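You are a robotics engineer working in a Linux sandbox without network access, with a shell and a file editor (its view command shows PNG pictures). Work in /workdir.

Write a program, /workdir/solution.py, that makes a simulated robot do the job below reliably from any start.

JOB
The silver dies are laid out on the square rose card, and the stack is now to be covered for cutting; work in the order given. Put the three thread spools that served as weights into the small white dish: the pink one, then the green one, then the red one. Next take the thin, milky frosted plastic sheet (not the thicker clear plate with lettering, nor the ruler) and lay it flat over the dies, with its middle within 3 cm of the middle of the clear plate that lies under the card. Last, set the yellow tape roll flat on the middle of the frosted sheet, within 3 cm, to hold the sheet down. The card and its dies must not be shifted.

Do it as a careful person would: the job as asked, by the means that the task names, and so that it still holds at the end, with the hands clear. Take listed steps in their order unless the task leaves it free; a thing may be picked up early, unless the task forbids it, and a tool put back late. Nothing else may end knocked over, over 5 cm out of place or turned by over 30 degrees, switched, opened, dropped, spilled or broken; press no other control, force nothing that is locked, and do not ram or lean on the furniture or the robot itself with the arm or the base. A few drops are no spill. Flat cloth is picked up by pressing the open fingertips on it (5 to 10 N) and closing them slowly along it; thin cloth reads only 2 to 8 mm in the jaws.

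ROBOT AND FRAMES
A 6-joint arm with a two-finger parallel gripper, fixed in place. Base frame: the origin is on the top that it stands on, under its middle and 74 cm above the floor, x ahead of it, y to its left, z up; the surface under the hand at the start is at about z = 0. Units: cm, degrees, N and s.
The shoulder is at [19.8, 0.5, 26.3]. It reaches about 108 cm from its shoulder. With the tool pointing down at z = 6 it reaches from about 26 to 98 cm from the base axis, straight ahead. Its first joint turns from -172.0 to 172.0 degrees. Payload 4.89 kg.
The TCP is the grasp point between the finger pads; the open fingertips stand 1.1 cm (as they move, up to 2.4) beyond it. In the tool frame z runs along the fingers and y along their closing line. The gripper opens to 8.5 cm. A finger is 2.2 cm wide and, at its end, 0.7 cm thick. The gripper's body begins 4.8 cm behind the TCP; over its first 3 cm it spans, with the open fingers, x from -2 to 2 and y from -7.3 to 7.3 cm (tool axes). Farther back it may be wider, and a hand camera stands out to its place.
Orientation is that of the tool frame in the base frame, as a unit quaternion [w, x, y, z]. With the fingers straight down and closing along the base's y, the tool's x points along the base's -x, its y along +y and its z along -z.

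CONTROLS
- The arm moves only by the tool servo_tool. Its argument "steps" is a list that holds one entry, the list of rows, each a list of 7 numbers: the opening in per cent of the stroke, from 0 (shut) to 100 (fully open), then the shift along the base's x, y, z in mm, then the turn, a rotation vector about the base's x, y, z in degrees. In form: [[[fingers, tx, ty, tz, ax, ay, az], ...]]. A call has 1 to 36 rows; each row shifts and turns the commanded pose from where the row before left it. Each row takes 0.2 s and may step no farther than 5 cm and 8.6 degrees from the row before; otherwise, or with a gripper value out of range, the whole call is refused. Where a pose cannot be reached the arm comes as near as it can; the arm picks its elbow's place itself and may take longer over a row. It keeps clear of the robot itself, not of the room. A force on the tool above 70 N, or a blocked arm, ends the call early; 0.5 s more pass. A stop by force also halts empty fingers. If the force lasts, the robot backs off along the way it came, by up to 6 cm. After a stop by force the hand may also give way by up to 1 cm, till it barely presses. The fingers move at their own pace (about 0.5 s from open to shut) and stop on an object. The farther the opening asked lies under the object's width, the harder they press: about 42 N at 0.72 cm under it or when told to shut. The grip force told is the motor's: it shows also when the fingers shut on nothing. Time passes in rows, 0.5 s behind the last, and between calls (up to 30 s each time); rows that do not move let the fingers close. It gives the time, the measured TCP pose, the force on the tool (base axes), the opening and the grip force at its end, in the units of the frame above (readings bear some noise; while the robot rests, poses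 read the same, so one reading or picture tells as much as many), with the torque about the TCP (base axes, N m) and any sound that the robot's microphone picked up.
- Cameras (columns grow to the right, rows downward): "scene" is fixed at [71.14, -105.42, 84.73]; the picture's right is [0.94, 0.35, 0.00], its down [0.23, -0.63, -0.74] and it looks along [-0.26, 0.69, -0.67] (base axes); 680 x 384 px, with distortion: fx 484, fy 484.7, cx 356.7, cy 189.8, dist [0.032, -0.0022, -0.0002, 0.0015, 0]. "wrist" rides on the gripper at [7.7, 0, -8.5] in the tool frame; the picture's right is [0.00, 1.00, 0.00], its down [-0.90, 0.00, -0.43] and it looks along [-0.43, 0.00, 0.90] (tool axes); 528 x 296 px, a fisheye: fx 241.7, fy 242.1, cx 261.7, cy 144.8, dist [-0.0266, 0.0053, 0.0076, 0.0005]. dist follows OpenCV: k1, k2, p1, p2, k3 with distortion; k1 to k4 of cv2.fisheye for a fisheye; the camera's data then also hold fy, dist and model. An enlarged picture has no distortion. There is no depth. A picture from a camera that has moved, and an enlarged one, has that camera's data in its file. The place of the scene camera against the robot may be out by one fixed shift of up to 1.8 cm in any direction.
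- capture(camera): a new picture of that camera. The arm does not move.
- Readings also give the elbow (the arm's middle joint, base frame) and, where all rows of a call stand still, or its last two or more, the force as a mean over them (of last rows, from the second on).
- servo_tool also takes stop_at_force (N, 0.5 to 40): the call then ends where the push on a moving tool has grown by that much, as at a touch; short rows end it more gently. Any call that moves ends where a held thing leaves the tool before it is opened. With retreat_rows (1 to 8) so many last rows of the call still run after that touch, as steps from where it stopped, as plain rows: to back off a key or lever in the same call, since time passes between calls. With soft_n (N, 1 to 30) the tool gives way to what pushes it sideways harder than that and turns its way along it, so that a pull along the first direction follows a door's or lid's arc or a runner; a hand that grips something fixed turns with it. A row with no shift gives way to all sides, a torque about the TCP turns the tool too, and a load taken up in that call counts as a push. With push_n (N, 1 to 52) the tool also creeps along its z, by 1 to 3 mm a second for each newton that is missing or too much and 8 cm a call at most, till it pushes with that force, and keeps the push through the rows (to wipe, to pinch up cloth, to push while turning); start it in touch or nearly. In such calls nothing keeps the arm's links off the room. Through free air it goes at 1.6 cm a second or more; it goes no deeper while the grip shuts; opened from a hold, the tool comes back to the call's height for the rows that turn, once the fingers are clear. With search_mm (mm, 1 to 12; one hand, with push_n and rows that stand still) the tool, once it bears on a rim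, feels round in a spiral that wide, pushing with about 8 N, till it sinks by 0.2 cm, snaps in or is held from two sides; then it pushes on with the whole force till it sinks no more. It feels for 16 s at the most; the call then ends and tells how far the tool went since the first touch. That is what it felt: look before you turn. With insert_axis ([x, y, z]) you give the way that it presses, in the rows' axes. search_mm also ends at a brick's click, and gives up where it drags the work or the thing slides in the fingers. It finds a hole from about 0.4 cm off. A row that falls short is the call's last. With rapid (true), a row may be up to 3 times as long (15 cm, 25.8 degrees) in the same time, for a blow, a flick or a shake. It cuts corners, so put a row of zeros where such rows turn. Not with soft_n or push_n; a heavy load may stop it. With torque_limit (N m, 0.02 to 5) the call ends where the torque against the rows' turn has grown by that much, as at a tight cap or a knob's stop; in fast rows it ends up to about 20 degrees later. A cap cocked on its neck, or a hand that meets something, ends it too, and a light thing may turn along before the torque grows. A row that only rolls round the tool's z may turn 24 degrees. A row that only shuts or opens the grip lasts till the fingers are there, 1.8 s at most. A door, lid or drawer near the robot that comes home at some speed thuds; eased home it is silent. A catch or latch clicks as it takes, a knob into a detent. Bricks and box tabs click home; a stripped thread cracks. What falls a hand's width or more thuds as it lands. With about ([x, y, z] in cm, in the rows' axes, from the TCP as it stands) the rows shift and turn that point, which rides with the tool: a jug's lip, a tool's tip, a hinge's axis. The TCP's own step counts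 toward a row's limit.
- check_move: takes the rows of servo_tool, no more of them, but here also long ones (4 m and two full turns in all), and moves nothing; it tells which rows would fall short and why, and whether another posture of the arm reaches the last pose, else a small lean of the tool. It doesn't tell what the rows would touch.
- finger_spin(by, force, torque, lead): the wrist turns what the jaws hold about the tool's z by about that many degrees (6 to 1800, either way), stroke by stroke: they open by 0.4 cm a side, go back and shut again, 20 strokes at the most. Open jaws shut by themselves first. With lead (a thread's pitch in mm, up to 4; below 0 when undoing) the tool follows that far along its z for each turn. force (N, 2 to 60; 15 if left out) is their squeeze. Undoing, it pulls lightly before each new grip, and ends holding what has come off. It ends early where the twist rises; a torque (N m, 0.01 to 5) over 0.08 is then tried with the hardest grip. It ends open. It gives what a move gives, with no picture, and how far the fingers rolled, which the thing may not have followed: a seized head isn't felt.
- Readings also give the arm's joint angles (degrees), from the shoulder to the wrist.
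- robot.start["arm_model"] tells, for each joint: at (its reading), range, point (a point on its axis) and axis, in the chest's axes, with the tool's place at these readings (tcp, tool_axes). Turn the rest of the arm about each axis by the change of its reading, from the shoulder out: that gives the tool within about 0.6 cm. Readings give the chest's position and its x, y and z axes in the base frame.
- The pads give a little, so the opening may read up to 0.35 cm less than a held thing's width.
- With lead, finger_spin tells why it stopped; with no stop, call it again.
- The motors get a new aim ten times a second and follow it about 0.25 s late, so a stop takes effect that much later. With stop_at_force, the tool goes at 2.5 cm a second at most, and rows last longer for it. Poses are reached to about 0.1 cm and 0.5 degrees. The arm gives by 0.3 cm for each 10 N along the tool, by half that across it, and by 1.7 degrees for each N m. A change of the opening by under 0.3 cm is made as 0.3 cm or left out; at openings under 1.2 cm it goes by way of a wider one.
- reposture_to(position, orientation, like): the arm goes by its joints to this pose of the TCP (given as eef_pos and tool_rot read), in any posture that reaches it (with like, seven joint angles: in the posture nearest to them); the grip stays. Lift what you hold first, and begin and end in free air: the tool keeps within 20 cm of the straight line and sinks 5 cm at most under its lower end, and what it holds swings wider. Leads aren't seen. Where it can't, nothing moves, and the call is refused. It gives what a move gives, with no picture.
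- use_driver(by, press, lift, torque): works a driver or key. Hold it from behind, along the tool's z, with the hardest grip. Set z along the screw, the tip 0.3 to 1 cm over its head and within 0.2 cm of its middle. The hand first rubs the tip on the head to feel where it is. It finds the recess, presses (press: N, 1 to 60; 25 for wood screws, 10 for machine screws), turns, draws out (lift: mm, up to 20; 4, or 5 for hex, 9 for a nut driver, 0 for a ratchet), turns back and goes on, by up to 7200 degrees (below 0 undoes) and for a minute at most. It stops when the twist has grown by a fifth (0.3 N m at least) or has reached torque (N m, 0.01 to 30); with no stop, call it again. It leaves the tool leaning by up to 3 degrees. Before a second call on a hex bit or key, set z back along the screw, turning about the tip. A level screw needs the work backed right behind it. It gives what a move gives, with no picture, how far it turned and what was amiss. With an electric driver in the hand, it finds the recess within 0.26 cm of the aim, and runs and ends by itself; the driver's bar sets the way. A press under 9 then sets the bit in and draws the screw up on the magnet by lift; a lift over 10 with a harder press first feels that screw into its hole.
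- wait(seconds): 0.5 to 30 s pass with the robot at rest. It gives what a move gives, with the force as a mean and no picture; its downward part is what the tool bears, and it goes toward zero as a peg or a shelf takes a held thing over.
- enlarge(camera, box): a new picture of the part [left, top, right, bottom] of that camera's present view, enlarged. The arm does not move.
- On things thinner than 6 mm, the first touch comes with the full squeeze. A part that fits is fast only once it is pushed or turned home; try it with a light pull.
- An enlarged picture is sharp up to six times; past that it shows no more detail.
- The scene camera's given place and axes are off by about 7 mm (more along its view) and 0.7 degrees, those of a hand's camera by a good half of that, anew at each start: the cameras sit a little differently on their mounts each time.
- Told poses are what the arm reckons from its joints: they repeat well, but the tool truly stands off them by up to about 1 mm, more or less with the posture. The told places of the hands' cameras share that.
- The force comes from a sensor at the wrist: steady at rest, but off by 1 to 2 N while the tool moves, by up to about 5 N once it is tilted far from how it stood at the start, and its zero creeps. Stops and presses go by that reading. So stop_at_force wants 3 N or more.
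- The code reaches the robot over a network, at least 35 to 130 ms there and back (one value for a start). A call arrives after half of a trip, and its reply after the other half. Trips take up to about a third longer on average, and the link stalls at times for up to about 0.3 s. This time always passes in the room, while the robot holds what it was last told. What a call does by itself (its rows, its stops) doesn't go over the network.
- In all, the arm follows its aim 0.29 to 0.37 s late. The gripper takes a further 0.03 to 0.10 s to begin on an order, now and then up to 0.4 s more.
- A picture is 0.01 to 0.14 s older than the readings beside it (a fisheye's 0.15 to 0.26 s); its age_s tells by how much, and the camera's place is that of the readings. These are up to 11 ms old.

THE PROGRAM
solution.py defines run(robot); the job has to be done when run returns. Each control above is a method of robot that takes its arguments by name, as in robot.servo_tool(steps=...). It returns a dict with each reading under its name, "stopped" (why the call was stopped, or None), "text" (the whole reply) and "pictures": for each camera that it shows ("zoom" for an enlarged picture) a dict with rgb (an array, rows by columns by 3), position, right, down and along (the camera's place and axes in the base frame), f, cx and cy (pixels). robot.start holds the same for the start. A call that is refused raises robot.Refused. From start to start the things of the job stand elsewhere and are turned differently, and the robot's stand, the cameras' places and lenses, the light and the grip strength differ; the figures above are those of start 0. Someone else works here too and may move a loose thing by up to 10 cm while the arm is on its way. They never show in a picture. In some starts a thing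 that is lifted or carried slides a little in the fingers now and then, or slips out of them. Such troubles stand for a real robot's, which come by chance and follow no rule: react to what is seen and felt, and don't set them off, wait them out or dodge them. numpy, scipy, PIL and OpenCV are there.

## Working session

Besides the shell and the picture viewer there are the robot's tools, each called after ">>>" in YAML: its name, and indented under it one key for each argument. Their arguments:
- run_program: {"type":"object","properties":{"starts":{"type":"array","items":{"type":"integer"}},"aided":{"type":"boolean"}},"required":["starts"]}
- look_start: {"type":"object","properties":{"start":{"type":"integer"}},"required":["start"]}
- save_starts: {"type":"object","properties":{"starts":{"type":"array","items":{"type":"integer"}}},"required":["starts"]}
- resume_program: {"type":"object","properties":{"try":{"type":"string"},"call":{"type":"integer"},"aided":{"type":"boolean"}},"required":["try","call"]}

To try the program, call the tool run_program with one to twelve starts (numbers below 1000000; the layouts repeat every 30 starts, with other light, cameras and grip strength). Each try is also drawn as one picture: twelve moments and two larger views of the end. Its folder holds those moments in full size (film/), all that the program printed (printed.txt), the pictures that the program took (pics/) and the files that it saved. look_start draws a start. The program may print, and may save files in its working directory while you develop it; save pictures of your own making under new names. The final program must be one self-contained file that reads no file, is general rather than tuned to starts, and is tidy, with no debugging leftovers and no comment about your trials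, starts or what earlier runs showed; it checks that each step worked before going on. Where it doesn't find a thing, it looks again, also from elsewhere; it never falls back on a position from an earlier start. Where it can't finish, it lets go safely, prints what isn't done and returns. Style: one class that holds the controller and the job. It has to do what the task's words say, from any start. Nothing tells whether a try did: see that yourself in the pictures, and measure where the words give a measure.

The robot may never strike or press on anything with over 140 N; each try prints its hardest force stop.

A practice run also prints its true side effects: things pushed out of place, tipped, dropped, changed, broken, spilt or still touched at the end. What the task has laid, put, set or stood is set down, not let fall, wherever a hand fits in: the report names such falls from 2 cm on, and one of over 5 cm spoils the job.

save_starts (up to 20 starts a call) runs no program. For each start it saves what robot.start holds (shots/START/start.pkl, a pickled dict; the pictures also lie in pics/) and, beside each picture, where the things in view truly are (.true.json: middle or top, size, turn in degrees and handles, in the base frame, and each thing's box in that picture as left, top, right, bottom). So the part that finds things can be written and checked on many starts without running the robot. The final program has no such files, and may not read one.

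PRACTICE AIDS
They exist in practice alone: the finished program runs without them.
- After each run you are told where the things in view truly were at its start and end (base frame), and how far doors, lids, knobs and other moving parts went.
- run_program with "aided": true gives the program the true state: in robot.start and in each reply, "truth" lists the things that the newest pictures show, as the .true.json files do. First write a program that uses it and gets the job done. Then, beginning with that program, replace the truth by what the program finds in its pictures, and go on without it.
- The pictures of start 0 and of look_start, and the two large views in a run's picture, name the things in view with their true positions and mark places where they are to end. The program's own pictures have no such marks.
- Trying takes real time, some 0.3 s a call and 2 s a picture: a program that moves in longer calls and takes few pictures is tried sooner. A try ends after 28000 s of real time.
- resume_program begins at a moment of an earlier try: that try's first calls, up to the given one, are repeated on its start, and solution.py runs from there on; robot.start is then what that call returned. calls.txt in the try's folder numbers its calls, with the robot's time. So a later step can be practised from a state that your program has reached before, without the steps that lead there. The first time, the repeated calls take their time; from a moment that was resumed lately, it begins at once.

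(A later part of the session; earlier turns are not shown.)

>>> run_program:
  starts: [120,151,182,213,244,275,306,337,368,399,430,461]
  aided: false

```text
start 120: the program ran to its end; ended at 206 s after 118 calls; force stops 0; side effects: none; picture: runs/029_start120/film.png
truly, at the start (base frame, cm): thread spool middle [62.7, -48.3, 2.8], turned 0.0 degrees; small white dish middle [66.6, -3.5, 1.8], turned -75.0 degrees; thread spool middle [69.1, -50.7, 2.8], turned 0.0 degrees; thread spool middle [66.3, -41.0, 2.8], turned 0.0 degrees; frosted plastic shim middle [22.6, -61.0, 0.0], turned 38.0 degrees; stack of plate, topper and dies top [64.9, -48.2, 0.7], turned -1.0 degrees; washi tape roll middle [88.3, -35.8, 0.8], turned 122.0 degrees; blue ball stylus middle [50.8, -20.6, 0.5], turned 3.0 degrees; low-tack tape piece middle [59.1, -40.5, 0.6], turned 0.0 degrees; clear grid ruler middle [27.6, -36.5, 0.1], turned 113.0 degrees; double rose die middle [60.7, -42.2, 0.6], turned -2.0 degrees; single rose die middle [66.4, -41.0, 0.6], turned -2.0 degrees; pink silicone mat middle [63.7, -44.2, 0.1], turned 0.0 degrees; brown non-stick liner middle [61.6, -47.6, 0.0], turned 0.0 degrees; pink rose topper card middle [64.9, -46.1, 0.6], turned -2.0 degrees; rose spray die middle [62.9, -48.0, 0.6], turned -2.0 degrees
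truly, at the end (base frame, cm): thread spool middle [65.0, -4.2, 2.9], turned 67.0 degrees; small white dish middle [66.6, -3.5, 1.8], turned -75.0 degrees; thread spool middle [66.9, -1.8, 2.9], turned 60.0 degrees; thread spool middle [67.9, -4.4, 2.9], turned -4.0 degrees; frosted plastic shim middle [65.0, -47.7, 0.7], turned -1.0 degrees; stack of plate, topper and dies top [64.9, -48.2, 0.7], turned -1.0 degrees; washi tape roll middle [65.2, -47.5, 1.5], turned 122.0 degrees; low-tack tape piece middle [59.1, -40.5, 0.6], turned 0.0 degrees; double rose die middle [60.7, -42.2, 0.6], turned -2.0 degrees; rose spray die middle [62.9, -48.0, 0.6], turned -2.0 degrees; pink rose topper card middle [64.9, -46.1, 0.6], turned -2.0 degrees; pink silicone mat middle [63.7, -44.2, 0.1], turned 0.0 degrees; single rose die middle [66.4, -41.0, 0.6], turned -2.0 degrees; brown non-stick liner middle [61.6, -47.6, 0.0], turned 0.0 degrees; scored cutting plate middle [64.9, -48.2, 0.4], turned -1.0 degrees; rosebud die middle [69.8, -45.8, 0.6], turned -2.0 degrees
Done.

start 151: the program ran to its end; ended at 187 s after 118 calls; force stops 0; side effects: none; picture: runs/029_start151/film.png
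truly, at the start (base frame, cm): thread spool middle [67.7, -48.3, 2.8], turned 0.0 degrees; small white dish middle [86.0, -21.0, 1.8], turned 7.0 degrees; thread spool middle [74.1, -50.7, 2.8], turned 0.0 degrees; thread spool middle [71.3, -41.0, 2.8], turned 0.0 degrees; frosted plastic shim middle [27.6, -61.0, 0.0], turned 38.0 degrees; stack of plate, topper and dies top [69.9, -48.2, 0.7], turned -1.0 degrees; washi tape roll middle [93.5, -35.9, 0.8], turned 18.0 degrees; clear grid ruler middle [32.6, -36.5, 0.1], turned 113.0 degrees; smooth top plate middle [-0.5, -58.5, 0.2], turned 89.0 degrees; die cutting machine middle [-13.0, -36.5, 6.1], turned 0.0 degrees
truly, at the end (base frame, cm): thread spool middle [84.4, -21.3, 2.9], turned 54.0 degrees; small white dish middle [86.0, -21.0, 1.8], turned 7.0 degrees; thread spool middle [86.6, -19.4, 2.9], turned 53.0 degrees; thread spool middle [87.2, -22.1, 2.9], turned -17.0 degrees; frosted plastic shim middle [70.5, -48.1, 0.7], turned -1.0 degrees; stack of plate, topper and dies top [69.9, -48.2, 0.7], turned -1.0 degrees; washi tape roll middle [70.5, -48.2, 1.5], turned 20.0 degrees; double rose die middle [65.7, -42.2, 0.6], turned -2.0 degrees; low-tack tape piece middle [64.1, -40.5, 0.6], turned 0.0 degrees; rose spray die middle [67.9, -48.0, 0.6], turned -2.0 degrees; pink rose topper card middle [69.9, -46.1, 0.6], turned -2.0 degrees; pink silicone mat middle [68.7, -44.2, 0.1], turned 0.0 degrees; brown non-stick liner middle [66.6, -47.6, 0.0], turned 0.0 degrees; single rose die middle [71.4, -41.0, 0.6], turned -2.0 degrees; scored cutting plate middle [69.9, -48.2, 0.4], turned -1.0 degrees; rosebud die middle [74.8, -45.8, 0.6], turned -2.0 degrees
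Done.

start 182: the program ran to its end; ended at 218 s after 134 calls; force stops 0; side effects: none; picture: runs/029_start182/film.png
truly, at the start (base frame, cm): thread spool middle [62.7, -48.3, 2.8], turned 0.0 degrees; small white dish middle [83.2, -10.5, 1.8], turned -50.0 degrees; thread spool middle [69.1, -50.7, 2.8], turned 0.0 degrees; thread spool middle [66.3, -41.0, 2.8], turned 0.0 degrees; frosted plastic shim middle [22.6, -61.0, 0.0], turned 38.0 degrees; stack of plate, topper and dies top [64.9, -48.2, 0.7], turned -1.0 degrees; washi tape roll middle [91.7, -42.4, 0.8], turned 105.0 degrees; blue ball stylus middle [50.8, -20.6, 0.5], turned 3.0 degrees; low-tack tape piece middle [59.1, -40.5, 0.6], turned 0.0 degrees; double rose die middle [60.7, -42.2, 0.6], turned -2.0 degrees; single rose die middle [66.4, -41.0, 0.6], turned -2.0 degrees; clear grid ruler middle [27.6, -36.5, 0.1], turned 113.0 degrees; pink silicone mat middle [63.7, -44.2, 0.1], turned 0.0 degrees; pink rose topper card middle [64.9, -46.1, 0.6], turned -2.0 degrees; leaf trio die middle [70.7, -42.4, 0.6], turned 0.0 degrees; brown non-stick liner middle [61.6, -47.6, 0.0], turned 0.0 degrees
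truly, at the end (base frame, cm): thread spool middle [81.6, -11.1, 2.9], turned 62.0 degrees; small white dish middle [83.2, -10.5, 1.8], turned -50.0 degrees; thread spool middle [83.6, -8.9, 2.9], turned 57.0 degrees; thread spool middle [84.6, -11.4, 2.9], turned -9.0 degrees; frosted plastic shim middle [64.5, -47.9, 0.7], turned -2.0 degrees; stack of plate, topper and dies top [64.9, -48.2, 0.7], turned -1.0 degrees; washi tape roll middle [64.6, -47.8, 1.5], turned 99.0 degrees; low-tack tape piece middle [59.1, -40.5, 0.6], turned 0.0 degrees; double rose die middle [60.7, -42.2, 0.6], turned -2.0 degrees; rose spray die middle [62.9, -48.0, 0.6], turned -2.0 degrees; pink silicone mat middle [63.7, -44.2, 0.1], turned 0.0 degrees; pink rose topper card middle [64.9, -46.1, 0.6], turned -2.0 degrees; brown non-stick liner middle [61.6, -47.6, 0.0], turned 0.0 degrees; single rose die middle [66.5, -40.9, 0.6], turned -2.0 degrees; scored cutting plate middle [64.9, -48.2, 0.4], turned -1.0 degrees; rosebud die middle [69.8, -45.8, 0.6], turned -2.0 degrees
Done.

start 213: the program ran to its end; ended at 212 s after 125 calls; force stops 0; side effects: none; picture: runs/029_start213/film.png
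truly, at the start (base frame, cm): thread spool middle [57.7, -48.3, 2.8], turned 0.0 degrees; small white dish middle [60.5, -4.6, 1.8], turned 157.0 degrees; thread spool middle [64.1, -50.7, 2.8], turned 0.0 degrees; thread spool middle [61.3, -41.0, 2.8], turned 0.0 degrees; frosted plastic shim middle [17.6, -61.0, 0.0], turned 38.0 degrees; stack of plate, topper and dies top [59.9, -48.2, 0.7], turned -1.0 degrees; washi tape roll middle [90.6, -46.5, 0.8], turned -21.0 degrees; clear grid ruler middle [22.6, -36.5, 0.1], turned 113.0 degrees
truly, at the end (base frame, cm): thread spool middle [58.9, -5.1, 2.9], turned 66.0 degrees; small white dish middle [60.5, -4.6, 1.8], turned 157.0 degrees; thread spool middle [60.8, -2.9, 2.9], turned 60.0 degrees; thread spool middle [61.8, -5.6, 2.9], turned -5.0 degrees; frosted plastic shim middle [59.8, -48.3, 0.7], turned -2.0 degrees; stack of plate, topper and dies top [59.9, -48.2, 0.7], turned -1.0 degrees; washi tape roll middle [59.8, -48.5, 1.5], turned -20.0 degrees; double rose die middle [55.7, -42.2, 0.6], turned -2.0 degrees; low-tack tape piece middle [54.1, -40.5, 0.6], turned 0.0 degrees; rose spray die middle [57.9, -48.0, 0.6], turned -2.0 degrees; pink rose topper card middle [59.9, -46.1, 0.6], turned -2.0 degrees; pink silicone mat middle [58.7, -44.2, 0.1], turned 0.0 degrees; brown non-stick liner middle [56.6, -47.6, 0.0], turned 0.0 degrees; single rose die middle [61.5, -40.9, 0.6], turned -2.0 degrees; scored cutting plate middle [59.9, -48.2, 0.4], turned -1.0 degrees; rosebud die middle [64.8, -45.8, 0.6], turned -2.0 degrees
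Done.

start 244: the program ran to its end; ended at 192 s after 118 calls; force stops 0; side effects: none; picture: runs/029_start244/film.png
truly, at the start (base frame, cm): thread spool middle [67.7, -48.3, 2.8], turned 0.0 degrees; small white dish middle [75.9, -3.9, 1.8], turned -111.0 degrees; thread spool middle [74.1, -50.7, 2.8], turned 0.0 degrees; thread spool middle [71.3, -41.0, 2.8], turned 0.0 degrees; frosted plastic shim middle [27.6, -61.0, 0.0], turned 38.0 degrees; stack of plate, topper and dies top [69.9, -48.2, 0.7], turned -1.0 degrees; washi tape roll middle [97.0, -40.2, 0.8], turned -1.0 degrees; blue ball stylus middle [55.8, -20.6, 0.5], turned 3.0 degrees; low-tack tape piece middle [64.1, -40.5, 0.6], turned 0.0 degrees; double rose die middle [65.7, -42.2, 0.6], turned -2.0 degrees
truly, at the end (base frame, cm): thread spool middle [74.4, -4.7, 2.9], turned 64.0 degrees; small white dish middle [75.9, -3.9, 1.8], turned -111.0 degrees; thread spool middle [76.2, -2.2, 2.9], turned 65.0 degrees; thread spool middle [77.4, -4.8, 2.9], turned -6.0 degrees; frosted plastic shim middle [70.2, -48.2, 0.7], turned -2.0 degrees; stack of plate, topper and dies top [69.9, -48.2, 0.7], turned -1.0 degrees; washi tape roll middle [70.1, -48.3, 1.5], turned -1.0 degrees; double rose die middle [65.7, -42.2, 0.6], turned -2.0 degrees; low-tack tape piece middle [64.1, -40.5, 0.6], turned 0.0 degrees; rose spray die middle [67.9, -48.1, 0.6], turned -2.0 degrees; pink rose topper card middle [69.9, -46.1, 0.6], turned -2.0 degrees; pink silicone mat middle [68.7, -44.2, 0.1], turned 0.0 degrees; brown non-stick liner middle [66.6, -47.6, 0.0], turned 0.0 degrees; single rose die middle [71.5, -40.9, 0.6], turned -2.0 degrees; scored cutting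 plate middle [69.9, -48.2, 0.4], turned -1.0 degrees; rosebud die middle [74.8, -45.8, 0.6], turned -2.0 degrees
Done.

start 275: the program ran to its end; ended at 193 s after 117 calls; force stops 0; side effects: none; picture: runs/029_start275/film.png
truly, at the start (base frame, cm): thread spool middle [62.7, -48.3, 2.8], turned 0.0 degrees; small white dish middle [64.0, -5.5, 1.8], turned 114.0 degrees; thread spool middle [69.1, -50.7, 2.8], turned 0.0 degrees; thread spool middle [66.3, -41.0, 2.8], turned 0.0 degrees; frosted plastic shim middle [22.6, -61.0, 0.0], turned 38.0 degrees; stack of plate, topper and dies top [64.9, -48.2, 0.7], turned -1.0 degrees; washi tape roll middle [93.5, -41.4, 0.8], turned 31.0 degrees; blue ball stylus middle [50.8, -20.6, 0.5], turned 3.0 degrees
truly, at the end (base frame, cm): thread spool middle [62.4, -6.1, 2.9], turned 64.0 degrees; small white dish middle [64.0, -5.5, 1.8], turned 114.0 degrees; thread spool middle [64.4, -3.8, 2.9], turned 58.0 degrees; thread spool middle [65.3, -6.7, 2.9], turned -8.0 degrees; frosted plastic shim middle [65.2, -48.2, 0.7], turned -1.0 degrees; stack of plate, topper and dies top [64.9, -48.2, 0.7], turned -1.0 degrees; washi tape roll middle [65.2, -48.3, 1.5], turned 31.0 degrees; double rose die middle [60.7, -42.2, 0.6], turned -2.0 degrees; low-tack tape piece middle [59.1, -40.5, 0.6], turned 0.0 degrees; rose spray die middle [62.9, -48.0, 0.6], turned -2.0 degrees; pink rose topper card middle [64.9, -46.1, 0.6], turned -2.0 degrees; pink silicone mat middle [63.7, -44.2, 0.1], turned 0.0 degrees; brown non-stick liner middle [61.6, -47.6, 0.0], turned 0.0 degrees; single rose die middle [66.5, -40.9, 0.6], turned -2.0 degrees; scored cutting plate middle [64.9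, -48.2, 0.4], turned -1.0 degrees; rosebud die middle [69.8, -45.8, 0.6], turned -2.0 degrees
Done.

start 306: the program ran to its end; ended at 195 s after 115 calls; force stops 0; side effects: none; picture: runs/029_start306/film.png
truly, at the start (base frame, cm): thread spool middle [62.7, -48.3, 2.8], turned 0.0 degrees; small white dish middle [75.2, -17.4, 1.8], turned 87.0 degrees; thread spool middle [69.1, -50.7, 2.8], turned 0.0 degrees; thread spool middle [66.3, -41.0, 2.8], turned 0.0 degrees; frosted plastic shim middle [22.6, -61.0, 0.0], turned 38.0 degrees; stack of plate, topper and dies top [64.9, -48.2, 0.7], turned -1.0 degrees; washi tape roll middle [93.0, -34.7, 0.8], turned 11.0 degrees; clear grid ruler middle [27.6, -36.5, 0.1], turned 113.0 degrees; low-tack tape piece middle [59.1, -40.5, 0.6], turned 0.0 degrees; brown non-stick liner middle [61.6, -47.6, 0.0], turned 0.0 degrees; double rose die middle [60.7, -42.2, 0.6], turned -2.0 degrees; rose spray die middle [62.9, -48.0, 0.6], turned -2.0 degrees; pink silicone mat middle [63.7, -44.2, 0.1], turned 0.0 degrees; scored cutting plate middle [64.9, -48.2, 0.4], turned -1.0 degrees; pink rose topper card middle [64.9, -46.1, 0.6], turned -2.0 degrees
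truly, at the end (base frame, cm): thread spool middle [73.6, -17.9, 2.9], turned 57.0 degrees; small white dish middle [75.2, -17.4, 1.8], turned 87.0 degrees; thread spool middle [75.6, -15.7, 2.9], turned 56.0 degrees; thread spool middle [76.5, -18.5, 2.9], turned -9.0 degrees; frosted plastic shim middle [65.3, -48.1, 0.7], turned 0.0 degrees; stack of plate, topper and dies top [64.9, -48.2, 0.7], turned -1.0 degrees; washi tape roll middle [65.2, -48.2, 1.5], turned 11.0 degrees; double rose die middle [60.7, -42.2, 0.6], turned -2.0 degrees; low-tack tape piece middle [59.1, -40.5, 0.6], turned 0.0 degrees; rose spray die middle [62.9, -48.1, 0.6], turned -2.0 degrees; pink rose topper card middle [64.9, -46.1, 0.6], turned -2.0 degrees; pink silicone mat middle [63.7, -44.2, 0.1], turned 0.0 degrees; single rose die middle [66.4, -41.0, 0.6], turned -2.0 degrees; brown non-stick liner middle [61.6, -47.6, 0.0], turned 0.0 degrees; scored cutting plate middle [64.9, -48.2, 0.4], turned -1.0 degrees; rosebud die middle [69.8, -45.8, 0.6], turned -2.0 degrees
Done.

start 337: the program ran to its end; ended at 196 s after 118 calls; force stops 0; side effects: none; picture: runs/029_start337/film.png
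truly, at the start (base frame, cm): thread spool middle [62.7, -48.3, 2.8], turned 0.0 degrees; small white dish middle [69.7, -13.8, 1.8], turned 105.0 degrees; thread spool middle [69.1, -50.7, 2.8], turned 0.0 degrees; thread spool middle [66.3, -41.0, 2.8], turned 0.0 degrees; frosted plastic shim middle [22.6, -61.0, 0.0], turned 38.0 degrees; stack of plate, topper and dies top [64.9, -48.2, 0.7], turned -1.0 degrees; washi tape roll middle [94.4, -45.0, 0.8], turned 79.0 degrees; blue ball stylus middle [50.8, -20.6, 0.5], turned 3.0 degrees
truly, at the end (base frame, cm): thread spool middle [68.1, -14.3, 2.9], turned 59.0 degrees; small white dish middle [69.7, -13.8, 1.8], turned 105.0 degrees; thread spool middle [70.0, -12.1, 2.9], turned 59.0 degrees; thread spool middle [71.0, -14.8, 2.9], turned -8.0 degrees; frosted plastic shim middle [64.7, -47.6, 0.7], turned 0.0 degrees; stack of plate, topper and dies top [64.9, -48.2, 0.7], turned -1.0 degrees; washi tape roll middle [65.0, -47.4, 1.5], turned 80.0 degrees; low-tack tape piece middle [59.1, -40.5, 0.6], turned 0.0 degrees; double rose die middle [60.7, -42.2, 0.6], turned -2.0 degrees; rose spray die middle [62.9, -48.0, 0.6], turned -2.0 degrees; pink silicone mat middle [63.7, -44.2, 0.1], turned 0.0 degrees; pink rose topper card middle [64.9, -46.1, 0.6], turned -2.0 degrees; single rose die middle [66.5, -40.9, 0.6], turned -2.0 degrees; brown non-stick liner middle [61.6, -47.6, 0.0], turned 0.0 degrees; scored cutting plate middle [64.9, -48.2, 0.4], turned -1.0 degrees; rosebud die middle [69.8, -45.8, 0.6], turned -2.0 degrees
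Done.

start 368: the program ran to its end; ended at 191 s after 117 calls; force stops 0; side effects: none; picture: runs/029_start368/film.png
truly, at the start (base frame, cm): thread spool middle [57.7, -48.3, 2.8], turned 0.0 degrees; small white dish middle [67.7, -16.1, 1.8], turned 147.0 degrees; thread spool middle [64.1, -50.7, 2.8], turned 0.0 degrees; thread spool middle [61.3, -41.0, 2.8], turned 0.0 degrees; frosted plastic shim middle [17.6, -61.0, 0.0], turned 38.0 degrees; stack of plate, topper and dies top [59.9, -48.2, 0.7], turned -1.0 degrees; washi tape roll middle [85.3, -52.1, 0.8], turned -38.0 degrees; blue ball stylus middle [45.8, -20.6, 0.5], turned 3.0 degrees
truly, at the end (base frame, cm): thread spool middle [66.1, -16.5, 2.9], turned 57.0 degrees; small white dish middle [67.7, -16.1, 1.8], turned 147.0 degrees; thread spool middle [68.3, -14.5, 2.9], turned 54.0 degrees; thread spool middle [68.9, -17.3, 2.9], turned -8.0 degrees; frosted plastic shim middle [59.4, -48.3, 0.7], turned -2.0 degrees; stack of plate, topper and dies top [59.9, -48.2, 0.7], turned -1.0 degrees; washi tape roll middle [59.3, -48.4, 1.5], turned -38.0 degrees; low-tack tape piece middle [54.1, -40.5, 0.6], turned 0.0 degrees; double rose die middle [55.7, -42.2, 0.6], turned -2.0 degrees; rose spray die middle [57.9, -48.1, 0.6], turned -2.0 degrees; pink rose topper card middle [59.9, -46.1, 0.6], turned -2.0 degrees; pink silicone mat middle [58.7, -44.2, 0.1], turned 0.0 degrees; brown non-stick liner middle [56.6, -47.6, 0.0], turned 0.0 degrees; single rose die middle [61.5, -40.9, 0.6], turned -2.0 degrees; scored cutting plate middle [59.9, -48.2, 0.4], turned -1.0 degrees; rosebud die middle [64.8, -45.8, 0.6], turned -2.0 degrees
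Done.

start 399: the program ran to its end; ended at 210 s after 118 calls; force stops 0; side effects: none; picture: runs/029_start399/film.png
truly, at the start (base frame, cm): thread spool middle [62.7, -48.3, 2.8], turned 0.0 degrees; small white dish middle [77.2, 3.8, 1.8], turned 131.0 degrees; thread spool middle [69.1, -50.7, 2.8], turned 0.0 degrees; thread spool middle [66.3, -41.0, 2.8], turned 0.0 degrees; frosted plastic shim middle [22.6, -61.0, 0.0], turned 38.0 degrees; stack of plate, topper and dies top [64.9, -48.2, 0.7], turned -1.0 degrees; washi tape roll middle [93.1, -37.7, 0.8], turned -61.0 degrees; blue ball stylus middle [50.8, -20.6, 0.5], turned 3.0 degrees; low-tack tape piece middle [59.1, -40.5, 0.6], turned 0.0 degrees; double rose die middle [60.7, -42.2, 0.6], turned -2.0 degrees; single rose die middle [66.4, -41.0, 0.6], turned -2.0 degrees; pink silicone mat middle [63.7, -44.2, 0.1], turned 0.0 degrees; leaf trio die middle [70.7, -42.4, 0.6], turned 0.0 degrees; pink rose topper card middle [64.9, -46.1, 0.6], turned -2.0 degrees; brown non-stick liner middle [61.6, -47.6, 0.0], turned 0.0 degrees; rose spray die middle [62.9, -48.0, 0.6], turned -2.0 degrees
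truly, at the end (base frame, cm): thread spool middle [75.7, 3.2, 2.9], turned 76.0 degrees; small white dish middle [77.2, 3.9, 1.8], turned 131.0 degrees; thread spool middle [77.6, 5.6, 2.9], turned 72.0 degrees; thread spool middle [78.5, 2.7, 2.9], turned -3.0 degrees; frosted plastic shim middle [66.0, -48.7, 0.7], turned -4.0 degrees; stack of plate, topper and dies top [64.9, -48.2, 0.7], turned -1.0 degrees; washi tape roll middle [66.2, -48.9, 1.5], turned -60.0 degrees; double rose die middle [60.7, -42.2, 0.6], turned -2.0 degrees; low-tack tape piece middle [59.1, -40.5, 0.6], turned 0.0 degrees; rose spray die middle [62.9, -48.1, 0.6], turned -2.0 degrees; pink rose topper card middle [64.9, -46.1, 0.6], turned -2.0 degrees; pink silicone mat middle [63.7, -44.2, 0.1], turned 0.0 degrees; single rose die middle [66.4, -41.0, 0.6], turned -2.0 degrees; brown non-stick liner middle [61.6, -47.6, 0.0], turned 0.0 degrees; scored cutting plate middle [64.9, -48.2, 0.4], turned -1.0 degrees; rosebud die middle [69.8, -45.8, 0.6], turned -2.0 degrees
Done.

start 430: the program ran to its end; ended at 211 s after 128 calls; force stops 0; side effects: none; picture: runs/029_start430/film.png
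truly, at the start (base frame, cm): thread spool middle [62.7, -48.3, 2.8], turned 0.0 degrees; small white dish middle [84.6, -8.9, 1.8], turned 67.0 degrees; thread spool middle [69.1, -50.7, 2.8], turned 0.0 degrees; thread spool middle [66.3, -41.0, 2.8], turned 0.0 degrees; frosted plastic shim middle [22.6, -61.0, 0.0], turned 38.0 degrees; stack of plate, topper and dies top [64.9, -48.2, 0.7], turned -1.0 degrees; washi tape roll middle [90.9, -51.5, 0.8], turned -39.0 degrees; clear grid ruler middle [27.6, -36.5, 0.1], turned 113.0 degrees
truly, at the end (base frame, cm): thread spool middle [83.0, -9.6, 2.9], turned 63.0 degrees; small white dish middle [84.6, -8.9, 1.8], turned 67.0 degrees; thread spool middle [84.8, -7.2, 2.9], turned 64.0 degrees; thread spool middle [86.0, -9.9, 2.9], turned -4.0 degrees; frosted plastic shim middle [65.5, -48.3, 0.7], turned -1.0 degrees; stack of plate, topper and dies top [64.9, -48.2, 0.7], turned -1.0 degrees; washi tape roll middle [65.6, -48.6, 1.5], turned -39.0 degrees; double rose die middle [60.7, -42.2, 0.6], turned -2.0 degrees; low-tack tape piece middle [59.1, -40.5, 0.6], turned 0.0 degrees; rose spray die middle [62.9, -48.1, 0.6], turned -2.0 degrees; pink rose topper card middle [64.9, -46.1, 0.6], turned -2.0 degrees; pink silicone mat middle [63.7, -44.2, 0.1], turned 0.0 degrees; brown non-stick liner middle [61.6, -47.6, 0.0], turned 0.0 degrees; single rose die middle [66.4, -41.0, 0.6], turned -2.0 degrees; scored cutting plate middle [64.9, -48.2, 0.4], turned -1.0 degrees; rosebud die middle [69.8, -45.8, 0.6], turned -2.0 degrees
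Done.

start 461: the program ran to its end; ended at 204 s after 124 calls; force stops 0; side effects: none; picture: runs/029_start461/film.png
truly, at the start (base frame, cm): thread spool middle [57.7, -48.3, 2.8], turned 0.0 degrees; small white dish middle [76.8, -9.5, 1.8], turned -31.0 degrees; thread spool middle [64.1, -50.7, 2.8], turned 0.0 degrees; thread spool middle [61.3, -41.0, 2.8], turned 0.0 degrees; frosted plastic shim middle [17.6, -61.0, 0.0], turned 38.0 degrees; stack of plate, topper and dies top [59.9, -48.2, 0.7], turned -1.0 degrees; washi tape roll middle [90.3, -43.7, 0.8], turned 152.0 degrees; clear grid ruler middle [22.6, -36.5, 0.1], turned 113.0 degrees; double rose die middle [55.7, -42.2, 0.6], turned -2.0 degrees; brown non-stick liner middle [56.6, -47.6, 0.0], turned 0.0 degrees; rose spray die middle [57.9, -48.0, 0.6], turned -2.0 degrees; pink silicone mat middle [58.7, -44.2, 0.1], turned 0.0 degrees; pink rose topper card middle [59.9, -46.1, 0.6], turned -2.0 degrees; scored cutting plate middle [59.9, -48.2, 0.4], turned -1.0 degrees; single rose die middle [61.4, -41.0, 0.6], turned -2.0 degrees; rose and bud die middle [63.8, -50.6, 0.6], turned -2.0 degrees
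truly, at the end (base frame, cm): thread spool middle [75.2, -10.1, 2.9], turned 66.0 degrees; small white dish middle [76.8, -9.5, 1.8], turned -31.0 degrees; thread spool middle [77.1, -7.8, 2.9], turned 62.0 degrees; thread spool middle [78.0, -10.5, 2.9], turned -1.0 degrees; frosted plastic shim middle [59.6, -48.1, 0.7], turned -1.0 degrees; stack of plate, topper and dies top [59.9, -48.2, 0.7], turned -1.0 degrees; washi tape roll middle [59.5, -48.1, 1.5], turned 152.0 degrees; low-tack tape piece middle [54.1, -40.5, 0.6], turned 0.0 degrees; double rose die middle [55.7, -42.2, 0.6], turned -2.0 degrees; rose spray die middle [57.9, -48.1, 0.6], turned -2.0 degrees; pink silicone mat middle [58.7, -44.2, 0.1], turned 0.0 degrees; pink rose topper card middle [59.9, -46.1, 0.6], turned -2.0 degrees; single rose die middle [61.4, -41.1, 0.6], turned -2.0 degrees; brown non-stick liner middle [56.6, -47.6, 0.0], turned 0.0 degrees; scored cutting plate middle [59.9, -48.2, 0.4], turned -1.0 degrees; rosebud die middle [64.8, -45.8, 0.6], turned -2.0 degrees
Done.
```

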